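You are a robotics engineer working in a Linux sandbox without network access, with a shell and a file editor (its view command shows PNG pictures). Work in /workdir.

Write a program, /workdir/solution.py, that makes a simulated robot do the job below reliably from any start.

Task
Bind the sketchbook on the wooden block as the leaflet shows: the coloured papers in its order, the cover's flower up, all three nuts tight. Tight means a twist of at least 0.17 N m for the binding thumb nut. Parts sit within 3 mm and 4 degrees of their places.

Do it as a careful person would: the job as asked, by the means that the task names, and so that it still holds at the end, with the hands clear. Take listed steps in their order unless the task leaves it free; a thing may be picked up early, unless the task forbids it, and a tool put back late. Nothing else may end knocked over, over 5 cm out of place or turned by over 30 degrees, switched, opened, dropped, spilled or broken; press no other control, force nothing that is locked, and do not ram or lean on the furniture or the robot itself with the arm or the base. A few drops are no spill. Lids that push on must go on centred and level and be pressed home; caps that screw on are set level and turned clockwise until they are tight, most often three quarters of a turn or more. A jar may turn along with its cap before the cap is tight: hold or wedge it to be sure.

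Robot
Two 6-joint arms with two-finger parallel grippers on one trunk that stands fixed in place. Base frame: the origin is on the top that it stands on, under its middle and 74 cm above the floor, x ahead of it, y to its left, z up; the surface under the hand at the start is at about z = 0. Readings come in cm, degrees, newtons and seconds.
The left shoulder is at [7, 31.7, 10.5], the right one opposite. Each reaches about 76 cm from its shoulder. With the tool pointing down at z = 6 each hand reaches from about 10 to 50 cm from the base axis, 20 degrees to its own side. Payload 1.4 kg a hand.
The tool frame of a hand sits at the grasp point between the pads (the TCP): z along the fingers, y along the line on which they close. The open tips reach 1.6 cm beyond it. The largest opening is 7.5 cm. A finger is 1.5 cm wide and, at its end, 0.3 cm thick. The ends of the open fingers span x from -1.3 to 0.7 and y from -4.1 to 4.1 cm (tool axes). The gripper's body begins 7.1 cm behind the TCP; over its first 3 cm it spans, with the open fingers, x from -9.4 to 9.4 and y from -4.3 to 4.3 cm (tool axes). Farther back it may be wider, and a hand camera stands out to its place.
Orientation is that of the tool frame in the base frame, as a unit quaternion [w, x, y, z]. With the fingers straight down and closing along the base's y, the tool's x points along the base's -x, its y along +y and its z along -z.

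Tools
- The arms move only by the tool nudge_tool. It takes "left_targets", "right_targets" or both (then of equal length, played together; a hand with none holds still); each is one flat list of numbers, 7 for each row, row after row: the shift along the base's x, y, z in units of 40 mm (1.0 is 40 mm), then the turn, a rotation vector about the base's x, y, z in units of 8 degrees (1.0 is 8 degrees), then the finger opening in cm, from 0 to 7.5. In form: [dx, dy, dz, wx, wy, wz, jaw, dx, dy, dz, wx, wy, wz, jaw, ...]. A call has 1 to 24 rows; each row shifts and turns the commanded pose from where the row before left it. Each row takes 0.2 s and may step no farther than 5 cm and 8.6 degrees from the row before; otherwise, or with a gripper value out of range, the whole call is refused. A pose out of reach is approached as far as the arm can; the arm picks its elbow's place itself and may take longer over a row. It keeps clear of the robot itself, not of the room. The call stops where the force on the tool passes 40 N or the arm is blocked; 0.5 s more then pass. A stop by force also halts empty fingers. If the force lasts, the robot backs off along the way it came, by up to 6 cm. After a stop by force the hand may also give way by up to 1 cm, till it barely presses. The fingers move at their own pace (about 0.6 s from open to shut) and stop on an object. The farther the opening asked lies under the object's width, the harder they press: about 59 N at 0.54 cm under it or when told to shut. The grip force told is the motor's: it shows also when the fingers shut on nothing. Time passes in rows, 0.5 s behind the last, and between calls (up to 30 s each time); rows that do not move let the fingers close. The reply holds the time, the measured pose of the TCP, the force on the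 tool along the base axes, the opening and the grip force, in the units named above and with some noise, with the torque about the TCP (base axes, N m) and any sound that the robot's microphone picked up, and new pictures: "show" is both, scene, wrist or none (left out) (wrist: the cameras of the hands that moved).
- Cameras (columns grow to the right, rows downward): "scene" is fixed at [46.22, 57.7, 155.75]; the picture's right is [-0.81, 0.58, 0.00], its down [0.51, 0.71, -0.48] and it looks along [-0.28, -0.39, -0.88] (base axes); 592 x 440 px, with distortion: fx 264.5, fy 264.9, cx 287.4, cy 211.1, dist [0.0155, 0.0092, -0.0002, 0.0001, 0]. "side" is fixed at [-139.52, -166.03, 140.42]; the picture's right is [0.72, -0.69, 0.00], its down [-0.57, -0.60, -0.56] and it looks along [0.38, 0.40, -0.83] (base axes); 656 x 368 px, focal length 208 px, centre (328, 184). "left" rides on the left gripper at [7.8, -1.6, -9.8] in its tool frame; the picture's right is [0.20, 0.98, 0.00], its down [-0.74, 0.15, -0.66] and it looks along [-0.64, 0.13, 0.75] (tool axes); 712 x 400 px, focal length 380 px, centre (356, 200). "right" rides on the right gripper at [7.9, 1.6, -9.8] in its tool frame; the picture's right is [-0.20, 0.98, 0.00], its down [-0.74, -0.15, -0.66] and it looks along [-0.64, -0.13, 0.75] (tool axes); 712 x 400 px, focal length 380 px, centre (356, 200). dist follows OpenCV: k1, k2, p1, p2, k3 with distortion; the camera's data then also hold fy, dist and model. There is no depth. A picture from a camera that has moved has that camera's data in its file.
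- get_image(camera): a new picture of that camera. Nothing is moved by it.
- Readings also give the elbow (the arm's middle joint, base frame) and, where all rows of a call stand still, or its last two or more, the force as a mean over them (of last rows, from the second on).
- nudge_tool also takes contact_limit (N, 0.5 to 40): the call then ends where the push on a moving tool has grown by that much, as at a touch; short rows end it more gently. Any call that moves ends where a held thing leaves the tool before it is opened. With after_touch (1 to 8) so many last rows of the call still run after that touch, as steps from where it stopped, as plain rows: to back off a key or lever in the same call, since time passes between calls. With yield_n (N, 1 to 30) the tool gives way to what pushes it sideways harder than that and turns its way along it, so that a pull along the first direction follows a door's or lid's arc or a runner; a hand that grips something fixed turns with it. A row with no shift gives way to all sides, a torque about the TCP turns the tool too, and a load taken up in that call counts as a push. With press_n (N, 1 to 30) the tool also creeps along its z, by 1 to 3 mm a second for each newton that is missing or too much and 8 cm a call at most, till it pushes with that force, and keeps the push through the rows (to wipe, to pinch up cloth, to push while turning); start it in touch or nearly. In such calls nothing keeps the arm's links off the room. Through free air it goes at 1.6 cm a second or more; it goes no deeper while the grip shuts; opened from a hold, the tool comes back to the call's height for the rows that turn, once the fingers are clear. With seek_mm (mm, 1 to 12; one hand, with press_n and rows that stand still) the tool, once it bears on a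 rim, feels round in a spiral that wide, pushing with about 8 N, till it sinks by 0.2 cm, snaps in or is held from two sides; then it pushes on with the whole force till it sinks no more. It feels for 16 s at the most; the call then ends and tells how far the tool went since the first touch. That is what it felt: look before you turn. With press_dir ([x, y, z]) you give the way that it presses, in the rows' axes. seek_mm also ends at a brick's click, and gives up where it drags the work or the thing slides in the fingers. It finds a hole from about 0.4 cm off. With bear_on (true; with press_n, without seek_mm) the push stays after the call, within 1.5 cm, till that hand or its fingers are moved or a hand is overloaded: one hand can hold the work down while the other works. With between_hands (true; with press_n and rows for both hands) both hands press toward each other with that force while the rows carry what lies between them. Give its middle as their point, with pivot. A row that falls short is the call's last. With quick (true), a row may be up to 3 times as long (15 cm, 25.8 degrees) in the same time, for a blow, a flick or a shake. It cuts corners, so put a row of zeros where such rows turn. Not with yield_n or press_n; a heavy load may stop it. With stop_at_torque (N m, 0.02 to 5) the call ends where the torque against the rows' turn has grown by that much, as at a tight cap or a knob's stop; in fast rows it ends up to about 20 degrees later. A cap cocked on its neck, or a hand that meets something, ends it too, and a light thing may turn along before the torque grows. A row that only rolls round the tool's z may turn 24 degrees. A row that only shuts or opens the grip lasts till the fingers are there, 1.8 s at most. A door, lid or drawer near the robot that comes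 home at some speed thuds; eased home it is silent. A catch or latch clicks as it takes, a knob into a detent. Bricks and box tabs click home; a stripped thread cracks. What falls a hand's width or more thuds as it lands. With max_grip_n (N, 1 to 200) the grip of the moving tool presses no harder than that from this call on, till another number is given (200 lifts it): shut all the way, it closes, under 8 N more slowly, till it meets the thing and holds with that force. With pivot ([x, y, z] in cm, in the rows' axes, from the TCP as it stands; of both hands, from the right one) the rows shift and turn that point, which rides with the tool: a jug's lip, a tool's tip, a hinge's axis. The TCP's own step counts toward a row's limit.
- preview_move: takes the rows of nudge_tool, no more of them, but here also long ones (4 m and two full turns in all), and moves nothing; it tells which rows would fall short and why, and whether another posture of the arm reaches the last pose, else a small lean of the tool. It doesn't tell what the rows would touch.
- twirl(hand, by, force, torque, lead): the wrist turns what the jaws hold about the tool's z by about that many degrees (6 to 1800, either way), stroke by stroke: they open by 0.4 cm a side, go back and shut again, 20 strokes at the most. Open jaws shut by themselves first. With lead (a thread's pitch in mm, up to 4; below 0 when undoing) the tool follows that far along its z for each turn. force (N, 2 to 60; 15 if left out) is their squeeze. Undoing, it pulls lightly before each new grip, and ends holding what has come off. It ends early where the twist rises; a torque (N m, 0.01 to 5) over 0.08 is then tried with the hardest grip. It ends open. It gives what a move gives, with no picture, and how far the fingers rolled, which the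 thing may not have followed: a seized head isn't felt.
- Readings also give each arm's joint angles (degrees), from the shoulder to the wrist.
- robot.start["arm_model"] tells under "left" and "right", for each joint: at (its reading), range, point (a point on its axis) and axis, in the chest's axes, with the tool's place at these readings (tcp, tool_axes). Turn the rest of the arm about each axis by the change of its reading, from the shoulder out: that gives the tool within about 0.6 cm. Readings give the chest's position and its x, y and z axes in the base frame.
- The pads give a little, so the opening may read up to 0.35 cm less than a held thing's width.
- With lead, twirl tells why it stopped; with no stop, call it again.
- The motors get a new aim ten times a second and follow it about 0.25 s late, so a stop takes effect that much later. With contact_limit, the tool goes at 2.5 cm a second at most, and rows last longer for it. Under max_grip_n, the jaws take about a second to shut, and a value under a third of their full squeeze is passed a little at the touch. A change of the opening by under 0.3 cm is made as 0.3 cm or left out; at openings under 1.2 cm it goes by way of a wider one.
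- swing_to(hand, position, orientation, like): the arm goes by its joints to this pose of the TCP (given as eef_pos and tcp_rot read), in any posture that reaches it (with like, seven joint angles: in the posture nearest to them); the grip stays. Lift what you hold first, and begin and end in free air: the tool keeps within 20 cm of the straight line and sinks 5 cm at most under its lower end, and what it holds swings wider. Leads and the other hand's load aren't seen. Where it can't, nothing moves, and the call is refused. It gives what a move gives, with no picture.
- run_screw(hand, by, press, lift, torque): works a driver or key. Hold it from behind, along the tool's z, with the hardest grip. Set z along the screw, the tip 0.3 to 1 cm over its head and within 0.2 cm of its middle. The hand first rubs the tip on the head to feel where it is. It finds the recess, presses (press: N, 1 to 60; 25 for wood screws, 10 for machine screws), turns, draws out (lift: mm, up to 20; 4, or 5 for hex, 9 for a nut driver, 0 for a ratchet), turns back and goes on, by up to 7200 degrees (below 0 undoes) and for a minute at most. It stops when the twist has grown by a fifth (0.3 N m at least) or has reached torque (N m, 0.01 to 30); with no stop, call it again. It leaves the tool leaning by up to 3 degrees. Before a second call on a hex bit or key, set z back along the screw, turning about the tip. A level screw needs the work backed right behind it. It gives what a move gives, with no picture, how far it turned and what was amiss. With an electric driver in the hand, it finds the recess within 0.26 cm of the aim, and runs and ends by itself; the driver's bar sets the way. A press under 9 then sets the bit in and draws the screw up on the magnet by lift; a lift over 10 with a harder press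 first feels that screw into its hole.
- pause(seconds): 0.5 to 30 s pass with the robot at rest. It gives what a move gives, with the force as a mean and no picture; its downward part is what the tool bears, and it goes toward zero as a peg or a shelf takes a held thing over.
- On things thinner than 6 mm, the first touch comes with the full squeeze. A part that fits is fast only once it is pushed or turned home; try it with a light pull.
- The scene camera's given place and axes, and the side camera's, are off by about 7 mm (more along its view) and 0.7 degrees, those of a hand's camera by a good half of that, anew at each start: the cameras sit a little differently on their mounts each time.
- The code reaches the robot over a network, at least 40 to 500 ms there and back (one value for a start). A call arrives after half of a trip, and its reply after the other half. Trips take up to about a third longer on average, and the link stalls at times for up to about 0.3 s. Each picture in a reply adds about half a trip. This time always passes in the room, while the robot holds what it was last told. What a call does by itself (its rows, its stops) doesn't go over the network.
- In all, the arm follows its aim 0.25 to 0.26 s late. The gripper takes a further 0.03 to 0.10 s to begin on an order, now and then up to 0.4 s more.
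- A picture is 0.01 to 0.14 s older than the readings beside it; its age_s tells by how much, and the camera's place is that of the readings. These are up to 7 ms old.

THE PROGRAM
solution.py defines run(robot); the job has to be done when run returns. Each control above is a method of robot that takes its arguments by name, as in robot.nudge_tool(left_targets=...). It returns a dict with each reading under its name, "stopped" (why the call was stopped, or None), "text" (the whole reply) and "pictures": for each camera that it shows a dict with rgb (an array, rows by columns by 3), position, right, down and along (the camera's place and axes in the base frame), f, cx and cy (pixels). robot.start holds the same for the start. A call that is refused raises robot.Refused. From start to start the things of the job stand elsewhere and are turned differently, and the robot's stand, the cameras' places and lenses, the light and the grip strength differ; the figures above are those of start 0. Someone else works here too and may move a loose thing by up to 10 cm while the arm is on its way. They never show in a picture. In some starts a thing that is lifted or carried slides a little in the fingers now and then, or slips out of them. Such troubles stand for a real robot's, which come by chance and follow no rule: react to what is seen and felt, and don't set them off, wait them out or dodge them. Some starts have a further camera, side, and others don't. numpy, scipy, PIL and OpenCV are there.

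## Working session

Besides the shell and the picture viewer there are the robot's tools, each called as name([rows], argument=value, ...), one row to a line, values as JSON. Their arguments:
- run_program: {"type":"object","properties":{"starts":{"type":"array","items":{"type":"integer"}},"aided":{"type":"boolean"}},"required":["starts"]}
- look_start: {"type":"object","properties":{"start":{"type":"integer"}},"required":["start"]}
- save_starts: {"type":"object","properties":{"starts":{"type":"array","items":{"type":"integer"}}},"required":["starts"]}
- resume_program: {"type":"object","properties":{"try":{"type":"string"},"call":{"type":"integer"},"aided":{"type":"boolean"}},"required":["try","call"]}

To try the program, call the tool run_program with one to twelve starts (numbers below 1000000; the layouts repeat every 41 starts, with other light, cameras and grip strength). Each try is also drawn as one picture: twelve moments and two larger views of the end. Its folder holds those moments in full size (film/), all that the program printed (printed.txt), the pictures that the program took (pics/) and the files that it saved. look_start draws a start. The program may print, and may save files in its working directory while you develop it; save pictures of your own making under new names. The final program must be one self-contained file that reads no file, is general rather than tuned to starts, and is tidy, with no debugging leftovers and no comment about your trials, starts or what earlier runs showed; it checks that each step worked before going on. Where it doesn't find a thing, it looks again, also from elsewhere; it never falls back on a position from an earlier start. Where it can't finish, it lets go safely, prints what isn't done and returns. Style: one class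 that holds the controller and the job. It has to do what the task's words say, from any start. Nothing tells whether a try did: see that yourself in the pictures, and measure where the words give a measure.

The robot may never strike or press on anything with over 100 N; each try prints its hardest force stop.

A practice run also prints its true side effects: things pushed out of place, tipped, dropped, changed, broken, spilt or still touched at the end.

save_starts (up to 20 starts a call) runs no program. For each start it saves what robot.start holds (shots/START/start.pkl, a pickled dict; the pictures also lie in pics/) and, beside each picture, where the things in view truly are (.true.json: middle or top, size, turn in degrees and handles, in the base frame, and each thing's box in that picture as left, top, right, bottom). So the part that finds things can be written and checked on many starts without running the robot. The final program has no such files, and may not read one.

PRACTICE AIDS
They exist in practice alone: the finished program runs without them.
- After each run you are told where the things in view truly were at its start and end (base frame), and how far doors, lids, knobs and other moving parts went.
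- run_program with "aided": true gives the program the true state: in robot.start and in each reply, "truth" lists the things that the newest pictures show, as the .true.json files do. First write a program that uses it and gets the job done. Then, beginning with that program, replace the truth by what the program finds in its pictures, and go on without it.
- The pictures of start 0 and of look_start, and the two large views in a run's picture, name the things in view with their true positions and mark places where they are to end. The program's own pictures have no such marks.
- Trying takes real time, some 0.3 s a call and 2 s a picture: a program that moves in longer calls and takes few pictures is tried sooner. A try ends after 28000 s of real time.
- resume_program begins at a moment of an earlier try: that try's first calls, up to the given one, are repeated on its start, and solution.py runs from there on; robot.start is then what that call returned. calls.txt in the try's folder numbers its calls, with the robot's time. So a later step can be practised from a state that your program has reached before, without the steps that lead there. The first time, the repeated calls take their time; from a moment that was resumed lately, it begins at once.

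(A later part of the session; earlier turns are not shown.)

View /workdir/m.png

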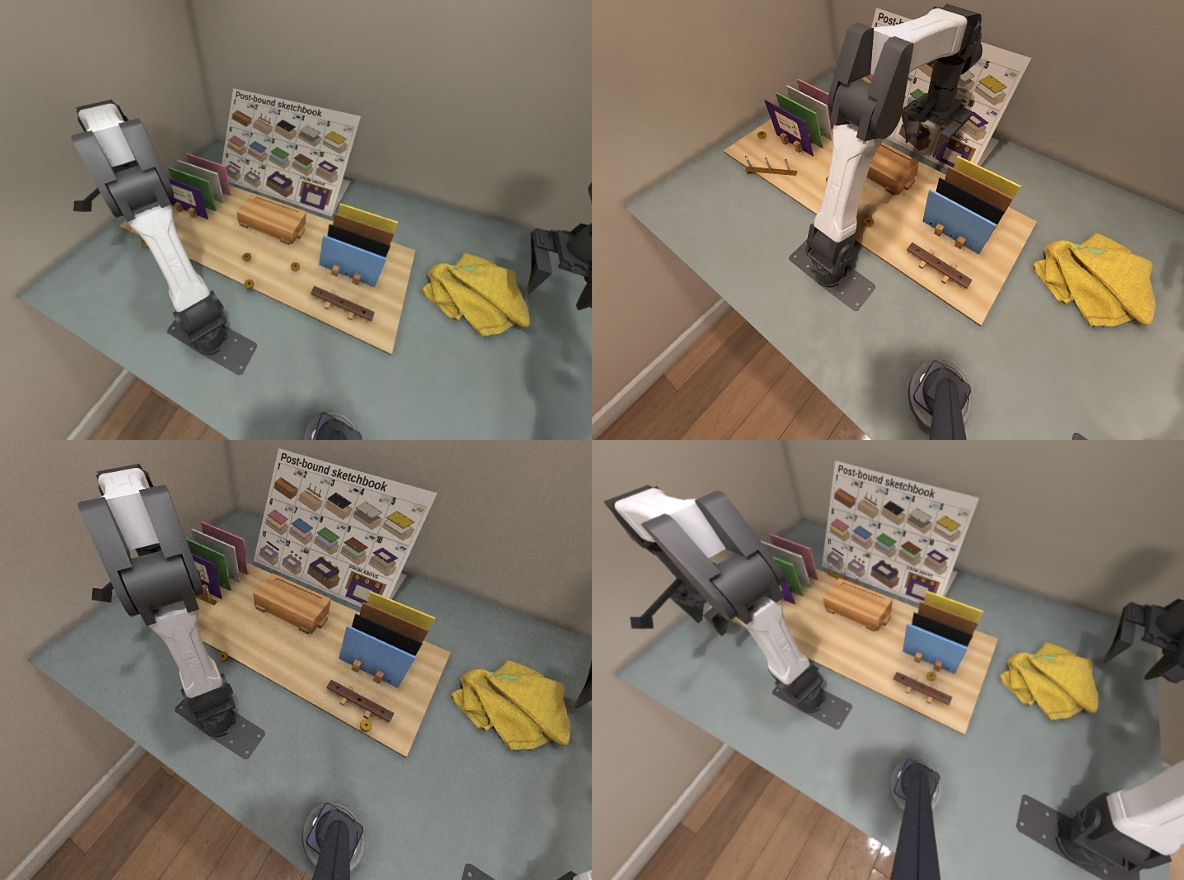

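View /workdir/m2.png

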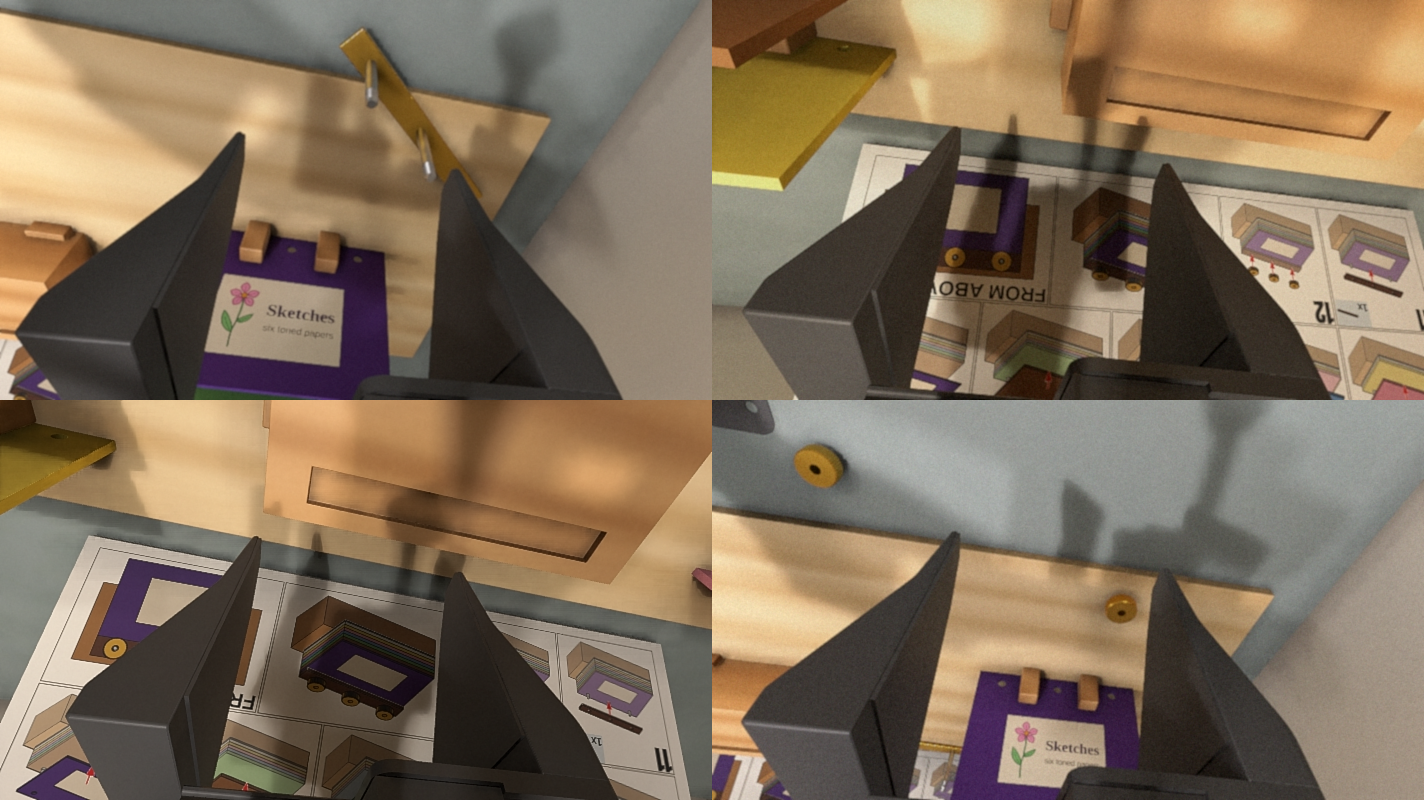

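look_start(start=2)

```text
t: 0.0
left_eef_pos: [18.71, 62.59, 12.36]
left_tcp_rot: [-0.002, -0.002, 1.0, 0.005]
left_contact_force: [-0.3, -0.9, -0.3]
left_ft_torque: [0.03, 0.02, 0.02]
left_width: 7.5
left_gripper_force: 0.0
left_joint angles: [-62.1, 20.9, 0.0, 80.1, 78.5, 90.4, -61.9]
left_elbow: [11.31, 40.09, 35.2]
right_eef_pos: [39.71, -29.75, 13.11]
right_tcp_rot: [0.0, 0.003, 1.0, 0.002]
right_contact_force: [-0.7, -0.1, -1.1]
right_ft_torque: [-0.04, -0.02, 0.02]
right_width: 7.5
right_gripper_force: 0.1
right_joint angles: [0.2, 24.8, 0.0, 72.9, 82.3, 89.8, 0.6]
right_elbow: [19.08, -29.89, 34.51]
chest position: [-0.01, -0.01, 10.5]
chest axes: [[1.0, 0.0, 0.0], [0.0, 1.0, 0.0], [0.0, 0.0, 1.0]]
head pan, tilt: [26.6, 45.7]
pictures: runs/004_start2/pics/000_scene.png, runs/004_start2/pics/000_right.png, runs/004_start2/pics/000_left.png
```

```bash
cd /workdir; python3 -c "
import cv2, numpy as np
im=cv2.imread('shots/6/pics/000_scene.png')[0:330,170:460]
cv2.imwrite('m.png',cv2.resize(im,None,fx=3.5,fy=3.5,interpolation=cv2.INTER_CUBIC))
"; cat shots/14/pics/000_left.true.json | python3 -m json.tool --compact | tr '}' '\n' | grep -i leaflet
```

```text
,{"name":"bookbinding leaflet","centre":[57.0,34.0,13.3],"size":[42.0,19.3,26.5],"yaw":-90.0,"tilt":0,"foot_top_z":[0.0,26.5],"box":[0,135,691,400]
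```

View /workdir/m.png

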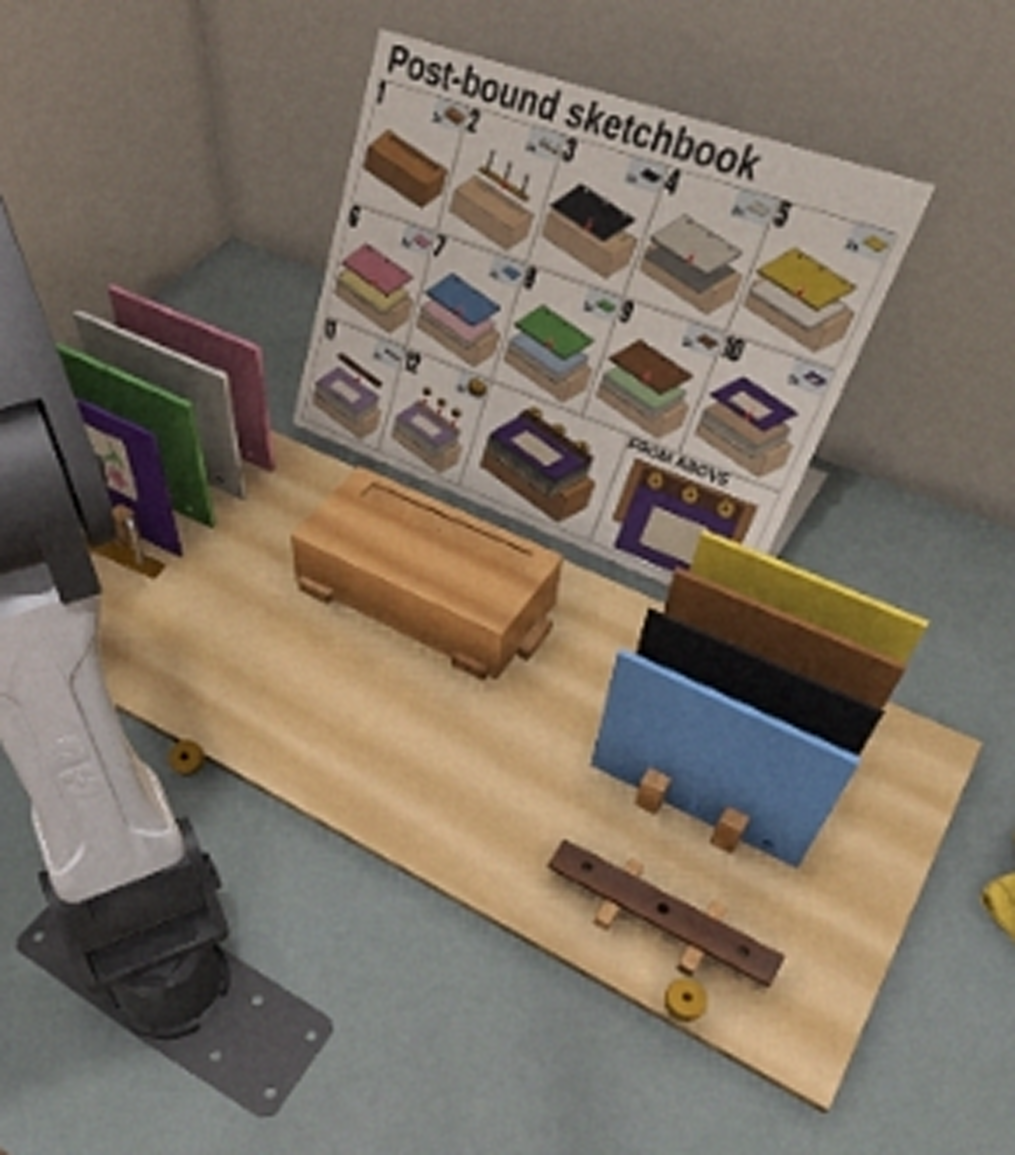

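View /workdir/runs/004_start2/pics/000_scene.png

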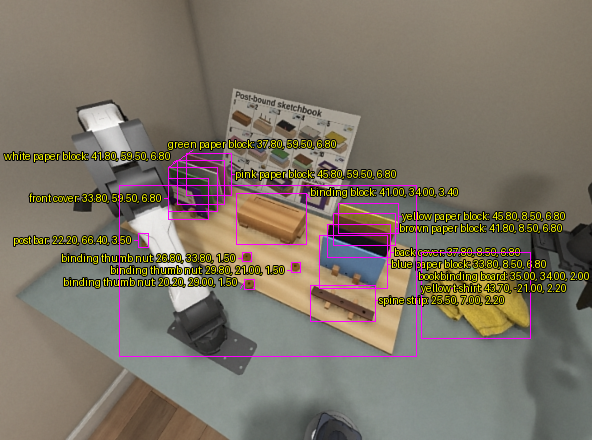

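```bash
cd /workdir; ls -R runs; cat > summ3.py <<'E'
import pickle, json, glob
import matplotlib
E
python3 summ3.py; python3 -c "import mujoco" ; pip list 2>/dev/null | head -50
```

```text
runs:
004_start2

runs/004_start2:
pics

runs/004_start2/pics:
000_left.json
000_left.png
000_right.json
000_right.png
000_scene.json
000_scene.pngTraceback (most recent call last):
  File "/workdir/summ3.py", line 2, in <module>
    import matplotlib
ModuleNotFoundError: No module named 'matplotlib'
```

```bash
cd /workdir; cat > kin.py <<'E'
import numpy as np, pickle
from scipy.spatial.transform import Rotation as Rot
def rv(v): return Rot.from_rotvec(v).as_matrix()
IDX=[0,1,3,4,5,6]
class Arm:
    def __init__(s,start,side):
        m=start['arm_model'][side]
        s.at=np.array(m['at'])[IDX]; s.rng=np.array(m['range'])[IDX]
        c=np.array(start['chest position'])
        s.pt=np.array(m['point'])[IDX]+c; ax=np.array(m['axis'])[IDX]; s.ax=ax/np.linalg.norm(ax,axis=1)[:,None]
        s.p=np.array(m['tcp'])+c; s.R=Rot.from_matrix(np.array(m['tool_axes']).T).as_matrix()
    def chain(s,q):
        R=np.eye(3); t=np.zeros(3); P=[];A=[]
        for i in range(6):
            P.append(R@s.pt[i]+t); A.append(R@s.ax[i])
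            r=rv(s.ax[i]*np.radians(q[i]-s.at[i]))
            t=t+R@(s.pt[i]-r@s.pt[i]); R=R@r
        return R@s.p+t,R@s.R,np.array(P),np.array(A)
    def fk(s,q): return s.chain(q)[:2]
    def ik(s,p,R,q0,it=60):
        q=np.array(q0,float)
        for k in range(it):
            pp,RR,P,A=s.chain(q)
            e=np.r_[p-pp,15*Rot.from_matrix(R@RR.T).as_rotvec()]
            if np.linalg.norm(e)<1e-3: break
            J=np.vstack([np.cross(A,pp-P).T,15*A.T])
            dq=np.degrees(np.linalg.solve(J.T@J+0.05*np.eye(6),J.T@e))
            dq*=min(1,20/np.abs(dq).max())
            q=np.clip(q+dq,s.rng[:,0],s.rng[:,1])
        return q,np.linalg.norm(e)
if __name__=='__main__':
    s=pickle.load(open('shots/0/start.pkl','rb'))
    np.set_printoptions(precision=2,suppress=True,linewidth=150)
    for side in('left','right'):
        a=Arm(s,side)
        for q in ([0,0,90,0,90,0],[0,0,90,0,100,0],[0,0,90,0,90,90],[10,0,90,0,90,0]):
            p,R,P,A=a.chain(np.array(q,float)); print(side,q,p,'x',R[:,0],'y',R[:,1],'z',R[:,2])
        print(a.chain(np.array([0,0,90,0,90,0.]))[2:])
E
python3 kin.py
```

```text
left [0, 0, 90, 0, 90, 0] [56.56 30.   38.5 ] x [-0.  0. -1.] y [-0.  1.  0.] z [ 1.  0. -0.]
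left [0, 0, 90, 0, 100, 0] [56.3  32.88 38.5 ] x [-0.  0. -1.] y [-0.17  0.98  0.  ] z [ 0.98  0.17 -0.  ]
left [0, 0, 90, 0, 90, 90] [56.56 25.59 42.9 ] x [ 0. -1. -0.] y [-0.  0. -1.] z [ 1.  0. -0.]
left [10, 0, 90, 0, 90, 0] [55.79 21.22 38.5 ] x [-0.  0. -1.] y [0.17 0.98 0.  ] z [ 0.98 -0.17 -0.  ]
(array([[ 6.02, 30.  ,  6.41],
       [ 8.02, 30.  , 10.5 ],
       [ 8.02, 30.  , 36.91],
       [32.52, 30.  , 42.91],
       [39.93, 30.  , 46.86],
       [43.45, 29.99, 42.9 ]]), array([[ 0.,  0., -1.],
       [ 0.,  1.,  0.],
       [ 0.,  1., -0.],
       [ 0.,  1.,  0.],
       [ 0., -0.,  1.],
       [-1., -0.,  0.]]))
right [0, 0, 90, 0, 90, 0] [ 56.55 -30.    38.51] x [ 0. -0. -1.] y [-0.  1. -0.] z [1. 0. 0.]
right [0, 0, 90, 0, 100, 0] [ 56.3  -32.89  38.51] x [ 0. -0. -1.] y [0.17 0.98 0.  ] z [ 0.98 -0.17  0.  ]
right [0, 0, 90, 0, 90, 90] [ 56.55 -25.6   42.91] x [-0.  1. -0.] y [-0.  0.  1.] z [1. 0. 0.]
right [10, 0, 90, 0, 90, 0] [ 55.79 -21.22  38.51] x [ 0.  0. -1.] y [-0.17  0.98 -0.  ] z [0.98 0.17 0.  ]
(array([[  6.02, -30.  ,   6.41],
       [  8.02, -30.  ,  10.5 ],
       [  8.02, -30.  ,  36.9 ],
       [ 32.52, -30.  ,  42.91],
       [ 39.92, -30.  ,  46.86],
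       [ 43.45, -30.  ,  42.9 ]]), array([[ 0.,  0.,  1.],
       [ 0.,  1.,  0.],
       [ 0.,  1.,  0.],
       [ 0.,  1., -0.],
       [ 0., -0., -1.],
       [ 1.,  0.,  0.]]))
```

```bash
cd /workdir; cat > solution.py <<'E'
import numpy as np, pickle, time, os, sys
from scipy.spatial.transform import Rotation as Rot
np.set_printoptions(precision=2,suppress=True,linewidth=170)
def rv(v): return Rot.from_rotvec(v).as_matrix()
def quat(q): return Rot.from_quat([q[1],q[2],q[3],q[0]]).as_matrix()
DOWN=np.diag([-1.,1,-1])
def Rz(a): return rv([0,0,np.radians(a)])
def Ry(a): return rv([0,np.radians(a),0])
def run(robot):
    print(os.getcwd(), [m for m in dir(robot) if not m.startswith('_')])
    st={'r':robot.start}; log=[]
    def pose(h): return np.array(st['r'][h+'_eef_pos']),quat(st['r'][h+'_tcp_rot'])
    def go(h,p,R,jaw=7.5,show=None):
        p0,R0=pose(h); d=np.array(p)-p0; w=np.degrees(Rot.from_matrix(R@R0.T).as_rotvec())
        n=int(max(1,np.ceil(np.linalg.norm(d)/3),np.ceil(np.linalg.norm(w)/7)))
        row=list(d/n/4)+list(w/n/8)+[jaw]
        t=time.time()
        r=robot.nudge_tool(**{h+'_targets':[float(x) for x in row*n]}); st['r']=r
        p1,R1=pose(h)
        print('go',np.array(p),'got',p1-p,np.degrees(Rot.from_matrix(R1@R.T).as_rotvec()),r['stopped'],r[h+'_joint angles'],r[h+'_contact_force'],'t',r['t'],'wall %.1f'%(time.time()-t))
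    def pic(c):
        t=time.time(); r=robot.get_image(camera=c); log.append(r); print('pic wall %.1f'%(time.time()-t), list(r.keys()) if len(log)==1 else '')
        if len(log)==1: print(r['text'])
    for i in range(3):
        r=robot.nudge_tool(left_targets=[0,0,0,0,0,0,7.5]); st['r']=r; print(r['left_eef_pos'],r['t'])
    print(r['text'])
    p,R=pose('left')
    go('left',p+[0,0,10],DOWN)
    go('left',[30,34,24],DOWN); pic('left')
    go('left',[40,34,24],Ry(-35)@DOWN); pic('left')
    go('left',[42,34,16],Ry(15)@DOWN); pic('left')
    go('left',[42,34,10],Ry(0)@DOWN); pic('left')
    go('left',[30,34,20],DOWN)
    go('left',[27,52,20],DOWN)
    go('left',[28,58,12],DOWN); pic('left')
    go('left',[24,58,9],DOWN); pic('left')
    go('left',[24,58,22],DOWN)
    go('left',[30,34,22],DOWN)
    go('left',[28,10,20],DOWN); pic('left')
    go('left',[26,7,9],DOWN); pic('left')
    go('left',[26,10,20],DOWN)
    go('left',[27,31,15],DOWN)
    go('left',[27,31,6],DOWN); pic('left')
    pickle.dump(log,open('log.pkl','wb'))
E
```

```text
(no output)
```

run_program(starts=[0], aided=true)

```text
start 0: the program ran to its end; ended at 34 s after 28 calls; force stops 0; side effects: none; picture: runs/005_start0/film.png
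truly, at the start (base frame, cm): post bar middle [28.8, 58.7, 3.5], turned 89.0 degrees; back cover middle [37.8, 8.5, 6.8], turned 90.0 degrees; white paper block middle [41.8, 59.5, 6.8], turned 90.0 degrees; yellow paper block middle [45.8, 8.5, 6.8], turned 90.0 degrees; pink paper block middle [45.8, 59.5, 6.8], turned 90.0 degrees; blue paper block middle [33.8, 8.5, 6.8], turned 90.0 degrees; green paper block middle [37.8, 59.5, 6.8], turned 90.0 degrees; brown paper block middle [41.8, 8.5, 6.8], turned 90.0 degrees; front cover middle [33.8, 59.5, 6.8], turned 90.0 degrees; spine strip middle [25.5, 7.0, 2.2], turned -90.0 degrees; binding thumb nut middle [25.2, 31.2, 1.5], turned 41.0 degrees; binding thumb nut middle [42.0, 47.4, 1.5], turned 100.0 degrees; yellow t-shirt middle [43.7, -21.0, 2.2], its own corners (two of the hem, then the upper outer ends) [[38.7, -23.3, 0.3], [44.1, -20.4, 0.2], [46.9, -27.2, 0.1], [39.3, -9.5, 0.1]], the middle of its top edge [48.2, -17.5, 0.2], 22% lying open; bookbinding board middle [35.0, 34.0, 2.0], turned -90.0 degrees; binding block middle [41.0, 34.0, 3.4], turned -90.0 degrees
truly, at the end (base frame, cm): post bar middle [28.8, 58.7, 3.5], turned 89.0 degrees; back cover middle [37.8, 8.5, 6.8], turned 90.0 degrees; white paper block middle [41.8, 59.5, 6.8], turned 90.0 degrees; yellow paper block middle [45.8, 8.5, 6.8], turned 90.0 degrees; pink paper block middle [45.8, 59.5, 6.8], turned 90.0 degrees; blue paper block middle [33.8, 8.5, 6.8], turned 90.0 degrees; green paper block middle [37.8, 59.5, 6.8], turned 90.0 degrees; brown paper block middle [41.8, 8.5, 6.8], turned 90.0 degrees; front cover middle [33.8, 59.5, 6.8], turned 90.0 degrees; spine strip middle [25.5, 7.0, 2.2], turned -90.0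 degrees; binding thumb nut middle [31.4, 24.0, 1.5], turned 145.0 degrees; binding thumb nut middle [25.2, 31.2, 1.5], turned 41.0 degrees; bookbinding board middle [35.0, 34.0, 2.0], turned -90.0 degrees; binding block middle [41.0, 34.0, 3.4], turned -90.0 degrees; yellow t-shirt middle [43.7, -21.0, 2.2], its own corners (two of the hem, then the upper outer ends) [[38.7, -23.3, 0.3], [44.1, -20.4, 0.2], [46.9, -27.2, 0.1], [39.3, -9.5, 0.1]], the middle of its top edge [48.2, -17.5, 0.2], 22% lying open; bookbinding leaflet middle [61.7, 38.0, 13.3], turned -90.0 degrees
ition: [0.02, 0.0, 10.5]
chest axes: [[1.0, 0.0, 0.0], [0.0, 1.0, 0.0], [0.0, 0.0, 1.0]]
go [15.84 53.9  22.66] got [ 0.12 -0.03 -4.69] [0.46 0.34 0.34] None [-58.7, 2.3, 0.0, 89.8, 87.6, 90.5, -58.4] [-1.6, -1.7, -1.9] t 4.3 wall 1.6
go [30 34 24] got [-13.51  19.09  -5.95] [ 0.69  0.11 -0.11] None [-56.9, 1.2, 0.0, 90.7, 87.5, 90.5, -57.1] [0.0, 0.7, 1.2] t 5.2 wall 0.9
pic wall 1.5 ['stopped', 'text', 'taken', 'truth', 'pictures']
taken
go [40 34 24] got [-0.14 -0.19 -0.03] [-0.55  0.2  -0.17] None [-8.1, -2.9, 0.0, 84.8, 63.6, 85.0, -6.5] [-2.2, 1.1, -2.5] t 8.6 wall 3.5
pic wall 1.2 
go [42 34 16] got [-0.99 -0.02  4.09] [ -0.13 -26.02  -0.1 ] None [-6.3, 21.2, 0.0, 60.7, 87.2, 88.7, -6.3] [-0.8, 0.1, -0.4] t 10.7 wall 2.1
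pic wall 1.5 
go [42 34 10] got [-0.09  0.14  0.03] [-0.11  0.69  0.  ] None [-5.8, 31.0, 0.0, 70.8, 78.9, 90.0, -5.8] [-3.8, -0.7, -0.8] t 12.5 wall 1.9
pic wall 1.2 
go [30 34 20] got [ 2.96 -0.02 -2.5 ] [ 0.23 -0.23  0.34] None [-7.2, 10.4, 0.0, 81.7, 87.6, 90.2, -6.7] [2.7, -0.5, 1.1] t 14.6 wall 2.3
go [27 52 20] got [  4.7  -14.51  -2.27] [ 0.34 -0.34  0.46] None [-13.9, 9.1, 0.0, 82.7, 87.8, 90.3, -13.5] [2.3, 0.7, 1.0] t 15.7 wall 1.4
go [28 58 12] got [-0.24 -0.16  0.14] [0.34 0.   0.11] None [-46.7, 24.4, 0.0, 75.6, 79.7, 90.2, -46.6] [-2.9, -2.5, -0.5] t 18.0 wall 3.4
pic wall 1.2 
go [24 58  9] got [-0.07  0.   -0.21] [-0.46  0.34 -0.11] None [-51.5, 19.7, 0.0, 89.9, 70.9, 90.0, -51.5] [2.2, 2.1, 1.1] t 19.5 wall 1.8
pic wall 1.2 
go [24 58 22] got [ 0.06  0.13 -5.58] [ 0.46 -0.46 -0.34] None [-51.4, 19.9, 0.0, 72.0, 87.4, 89.9, -51.7] [-1.9, -2.0, -1.5] t 21.4 wall 1.8
go [30 34 22] got [-4.48 18.82 -4.55] [ 0.46 -0.69 -0.92] None [-43.7, 13.2, 0.0, 78.4, 87.6, 89.8, -44.6] [1.2, 1.2, 1.6] t 22.7 wall 2.4
go [28 10 20] got [-1.48 28.42 -1.85] [ 0.23 -0.69 -0.46] None [-18.6, -1.5, 0.0, 93.1, 87.7, 90.0, -19.1] [1.8, 0.8, 2.2] t 24.6 wall 2.6
pic wall 1.2 
go [26  7  9] got [-0.46 -0.08  0.21] [0.11 0.23 0.11] None [43.9, 13.8, 0.0, 96.7, 69.8, 89.9, 44.0] [-0.9, 1.3, -0.1] t 27.8 wall 4.5
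pic wall 2.8 
go [26 10 20] got [ 0.12 -0.89 -2.68] [0.11 0.11 0.57] None [40.3, 12.1, 0.0, 80.2, 87.9, 90.0, 40.9] [-0.2, 0.3, -2.3] t 29.7 wall 1.7
go [27 31 15] got [-0.14  0.28  0.32] [0.34 0.11 0.23] None [-2.7, -3.8, 0.0, 101.9, 82.0, 90.4, -2.5] [1.8, -0.9, 1.1] t 32.0 wall 2.9
go [27 31  6] got [ 0.08  0.16 -0.04] [ 0.   -0.34 -0.46] None [-2.5, -1.9, 0.0, 121.5, 60.1, 89.9, -3.0] [-0.1, 0.2, 1.0] t 33.5 wall 2.0
pic wall 2.0
```

```bash
cd /workdir; head -30 runs/005_start0/printed.txt | cut -c1-300; ls runs/005_start0 runs/005_start0/pics; head -12 runs/005_start0/calls.txt | cut -c1-200; cat > mont.py <<'E'
import sys, cv2, numpy as np
def mont(ims,cols=2,out='m.png',scale=1.0):
    ims=[cv2.imread(i) if isinstance(i,str) else i for i in ims]
    h=max(i.shape[0] for i in ims); w=max(i.shape[1] for i in ims)
    ims=[cv2.copyMakeBorder(i,0,h-i.shape[0],0,w-i.shape[1],cv2.BORDER_CONSTANT) for i in ims]
    while len(ims)%cols: ims.append(np.zeros_like(ims[0]))
    m=np.vstack([np.hstack(ims[i:i+cols]) for i in range(0,len(ims),cols)])
    if scale!=1: m=cv2.resize(m,None,fx=scale,fy=scale,interpolation=cv2.INTER_AREA if scale<1 else cv2.INTER_CUBIC)
    cv2.imwrite(out,m)
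if __name__=='__main__':
    mont(sys.argv[3:],int(sys.argv[1]),scale=float(sys.argv[2]))
E
python3 mont.py 2 1 $(ls runs/005_start0/pics/*left.png | tail -8 | sed -n '1p;2p;3p;4p;7p;8p')
```

```text
/workdir/runs/005_start0 ['Refused', 'start']
[15.84, 53.9, 12.66] 0.9
[15.84, 53.9, 12.66] 2.0
[15.84, 53.9, 12.66] 2.9
t: 2.9
left_eef_pos: [15.84, 53.9, 12.66]
left_tcp_rot: [-0.003, -0.003, 1.0, 0.003]
left_contact_force: [0.3, 0.6, 0.6]
left_mean force: [0.06, 0.4, 0.14]
left_ft_torque: [-0.01, 0.01, -0.01]
left_width: 7.49
left_gripper_force: 0.2
left_joint angles: [-58.9, 1.2, 0.0, 103.1, 75.6, 90.5, -58.7]
left_elbow: [7.31, 32.2, 36.9]
right_eef_pos: [39.76, -29.8, 13.15]
right_tcp_rot: [-0.001, -0.004, 1.0, 0.003]
right_contact_force: [0.6, -0.3, 0.2]
right_mean force: [-0.18, 0.21, -0.05]
right_ft_torque: [0.01, 0.0, 0.02]
right_width: 7.49
right_gripper_force: 0.0
right_joint angles: [0.2, 24.9, 0.0, 72.7, 82.5, 89.7, -0.2]
right_elbow: [19.11, -29.89, 34.5]
left joints allow a turn about the tool's z of: [60.0, -190.0]
chest position: [0.02, 0.0, 10.5]
chest axes: [[1.0, 0.0, 0.0], [0.0, 1.0, 0.0], [0.0, 0.0, 1.0]]
go [15.84 53.9  22.66] got [ 0.12 -0.03 -4.69] [0.46 0.34 0.34] None [-58.7, 2.3, 0.0, 89.8, 87.6, 90.5, -58.4] [-1.6, -1.7, -1.9] t 4.3 wall 1.6
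go [30 34 24] got [-13.51  19.09  -5.95] [ 0.69  0.11 -0.11] None [-56.9, 1.2, 0.0, 90.7, 87.5, 90.5, -57.1] [0.0, 0.7, 1.2] t 5.2 wall 0.9
pic wall 1.5 ['stopped', 'text', 'taken', 'truth', 'pictures']
taken
runs/005_start0:
calls.txt
film
film.png
log.pkl
pics
printed.txt
solution.py

runs/005_start0/pics:
000_left.json
000_left.png
000_right.json
000_right.png
000_scene.json
000_scene.png
000_side.json
000_side.png
007_left.json
007_left.png
009_left.json
009_left.png
012_left.json
012_left.png
014_left.json
014_left.png
019_left.json
019_left.png
021_left.json
021_left.png
026_left.json
026_left.png
029_left.json
029_left.png
034_left.json
034_left.png
1 0.9 s nudge_tool
2 2.0 s nudge_tool
3 2.9 s nudge_tool
4 4.3 s nudge_tool
5 5.2 s nudge_tool
6 5.6 s get_image
7 8.6 s nudge_tool
8 8.8 s get_image
9 10.7 s nudge_tool
10 10.9 s get_image
11 12.5 s nudge_tool
12 12.7 s get_image
```

View /workdir/m.png

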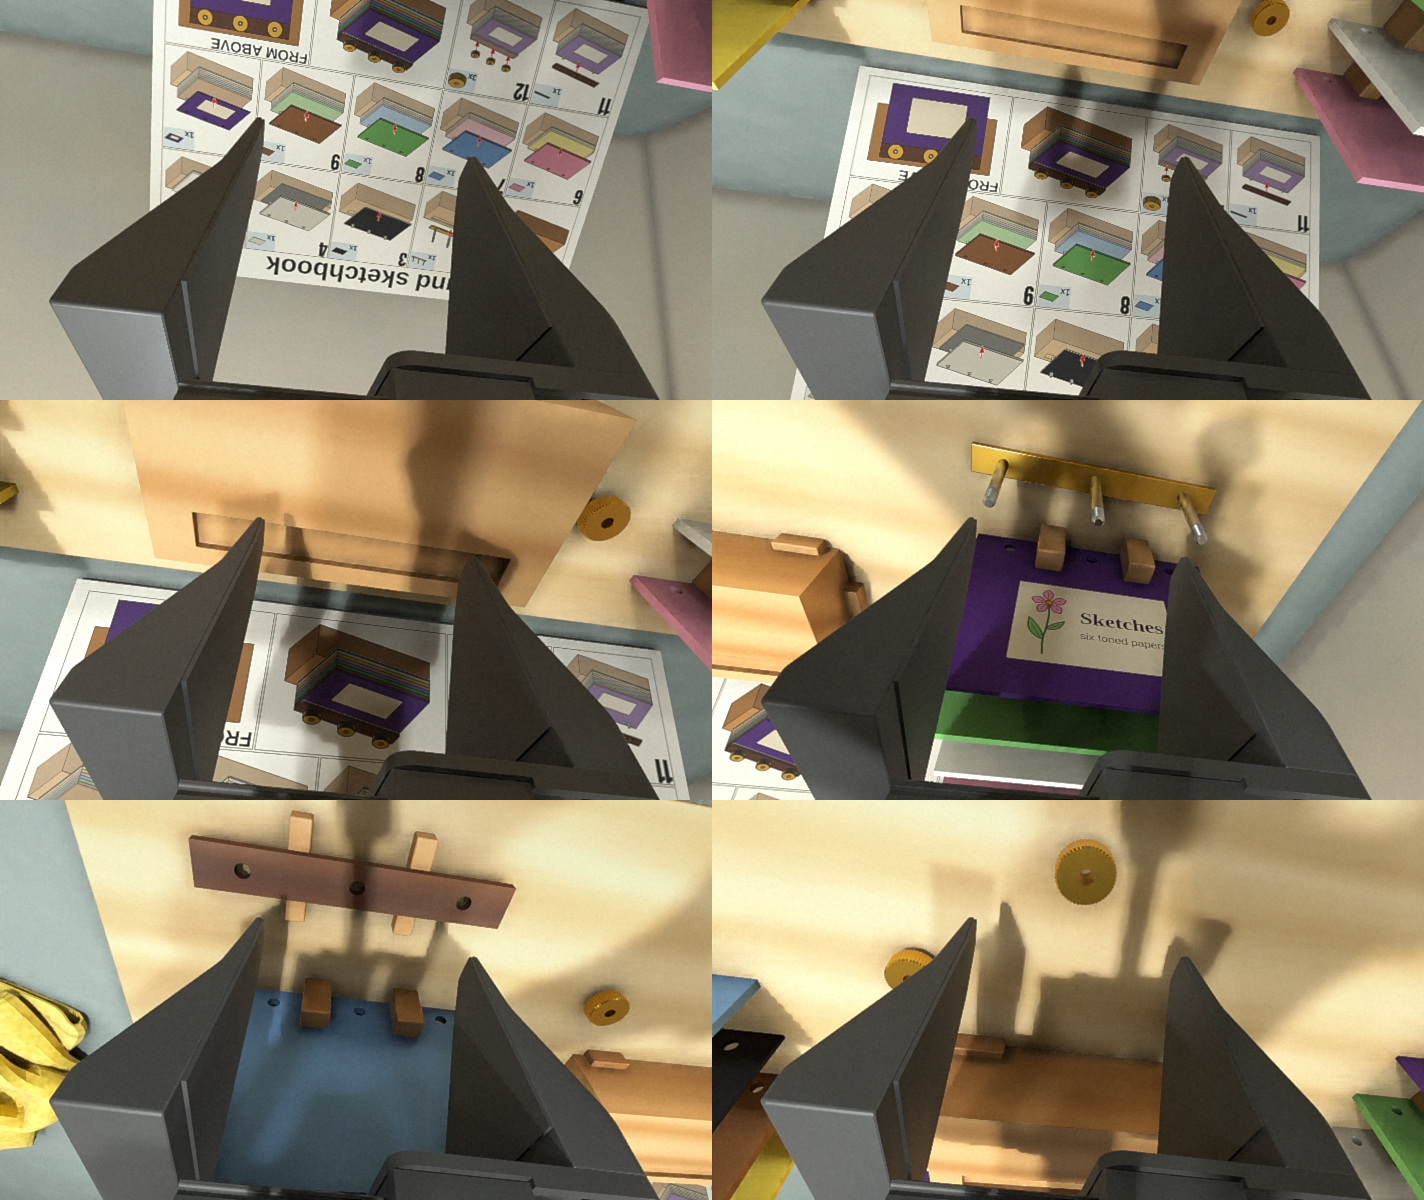

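```bash
cd /workdir; cat > zoom.py <<'E'
import sys, cv2, numpy as np
def zoom(im,x0,y0,x1,y1,s=4,grid=True):
    if isinstance(im,str): im=cv2.imread(im)
    z=cv2.resize(im[y0:y1,x0:x1],None,fx=s,fy=s,interpolation=cv2.INTER_CUBIC)
    if grid:
        st=20 if s>=3 else 50
        for x in range((x0//st+1)*st,x1,st):
            X=int((x-x0+.5)*s); cv2.line(z,(X,0),(X,8),(0,0,255),1); cv2.putText(z,str(x),(X-12,20),0,.4,(0,0,255),1)
        for y in range((y0//st+1)*st,y1,st):
            Y=int((y-y0+.5)*s); cv2.line(z,(0,Y),(8,Y),(0,0,255),1); cv2.putText(z,str(y),(10,Y+4),0,.4,(0,0,255),1)
    return z
if __name__=='__main__':
    cv2.imwrite('m.png',zoom(sys.argv[1],*map(int,sys.argv[2:7])))
E
python3 -c "
from zoom import *; from mont import *
d='runs/005_start0/pics/'
mont([zoom(d+'021_left.png',240,30,520,190,5),zoom(d+'029_left.png',180,10,520,160,4)],1)
"; ls runs/005_start0/pics/*left.png
```

```text
runs/005_start0/pics/000_left.png
runs/005_start0/pics/007_left.png
runs/005_start0/pics/009_left.png
runs/005_start0/pics/012_left.png
runs/005_start0/pics/014_left.png
runs/005_start0/pics/019_left.png
runs/005_start0/pics/021_left.png
runs/005_start0/pics/026_left.png
runs/005_start0/pics/029_left.png
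runs/005_start0/pics/034_left.png
```

View /workdir/m.png

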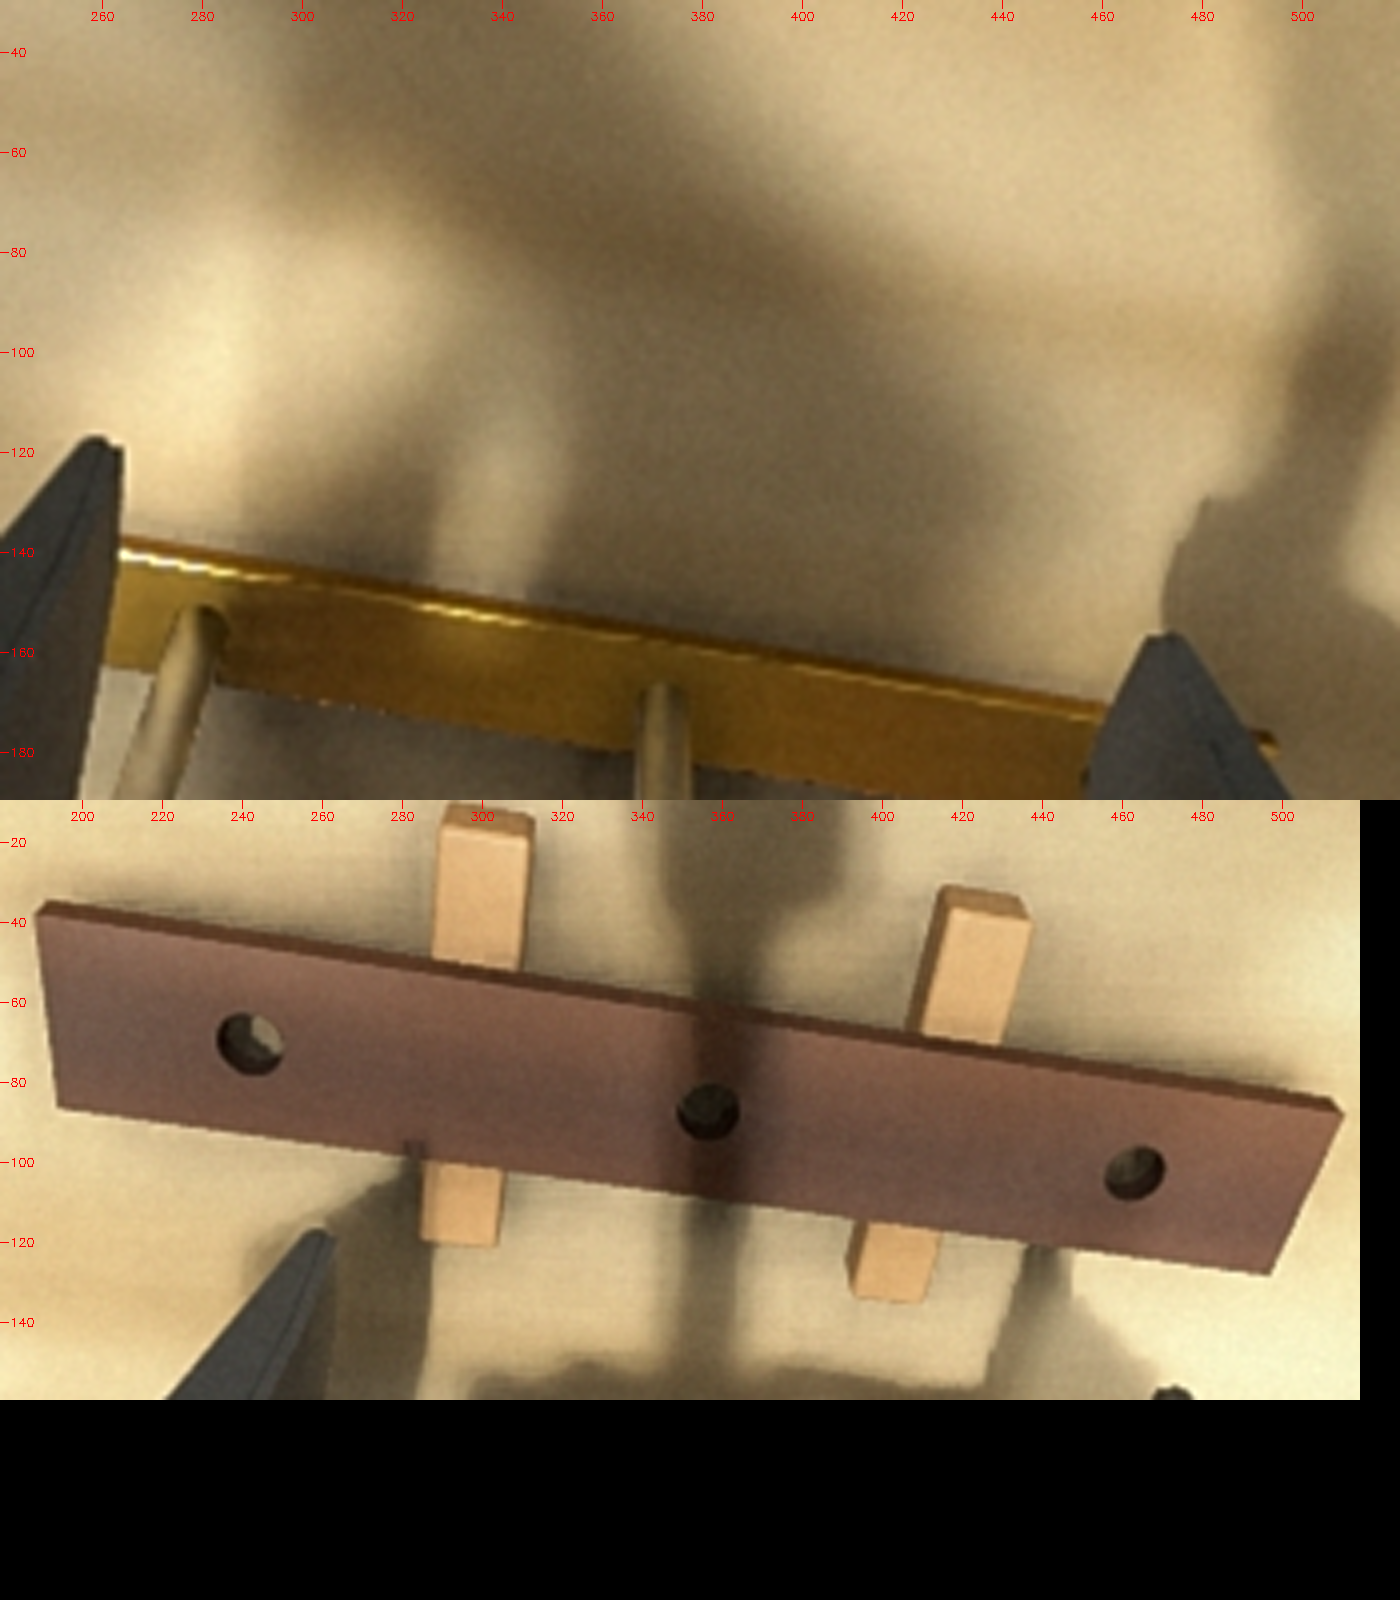

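```bash
cd /workdir; python3 -c "
from zoom import *; from mont import *
d='runs/005_start0/pics/'
mont([zoom(d+'019_left.png',245,30,520,185,5),zoom(d+'012_left.png',200,0,600,100,3)],1)
"
```

```text
(no output)
```

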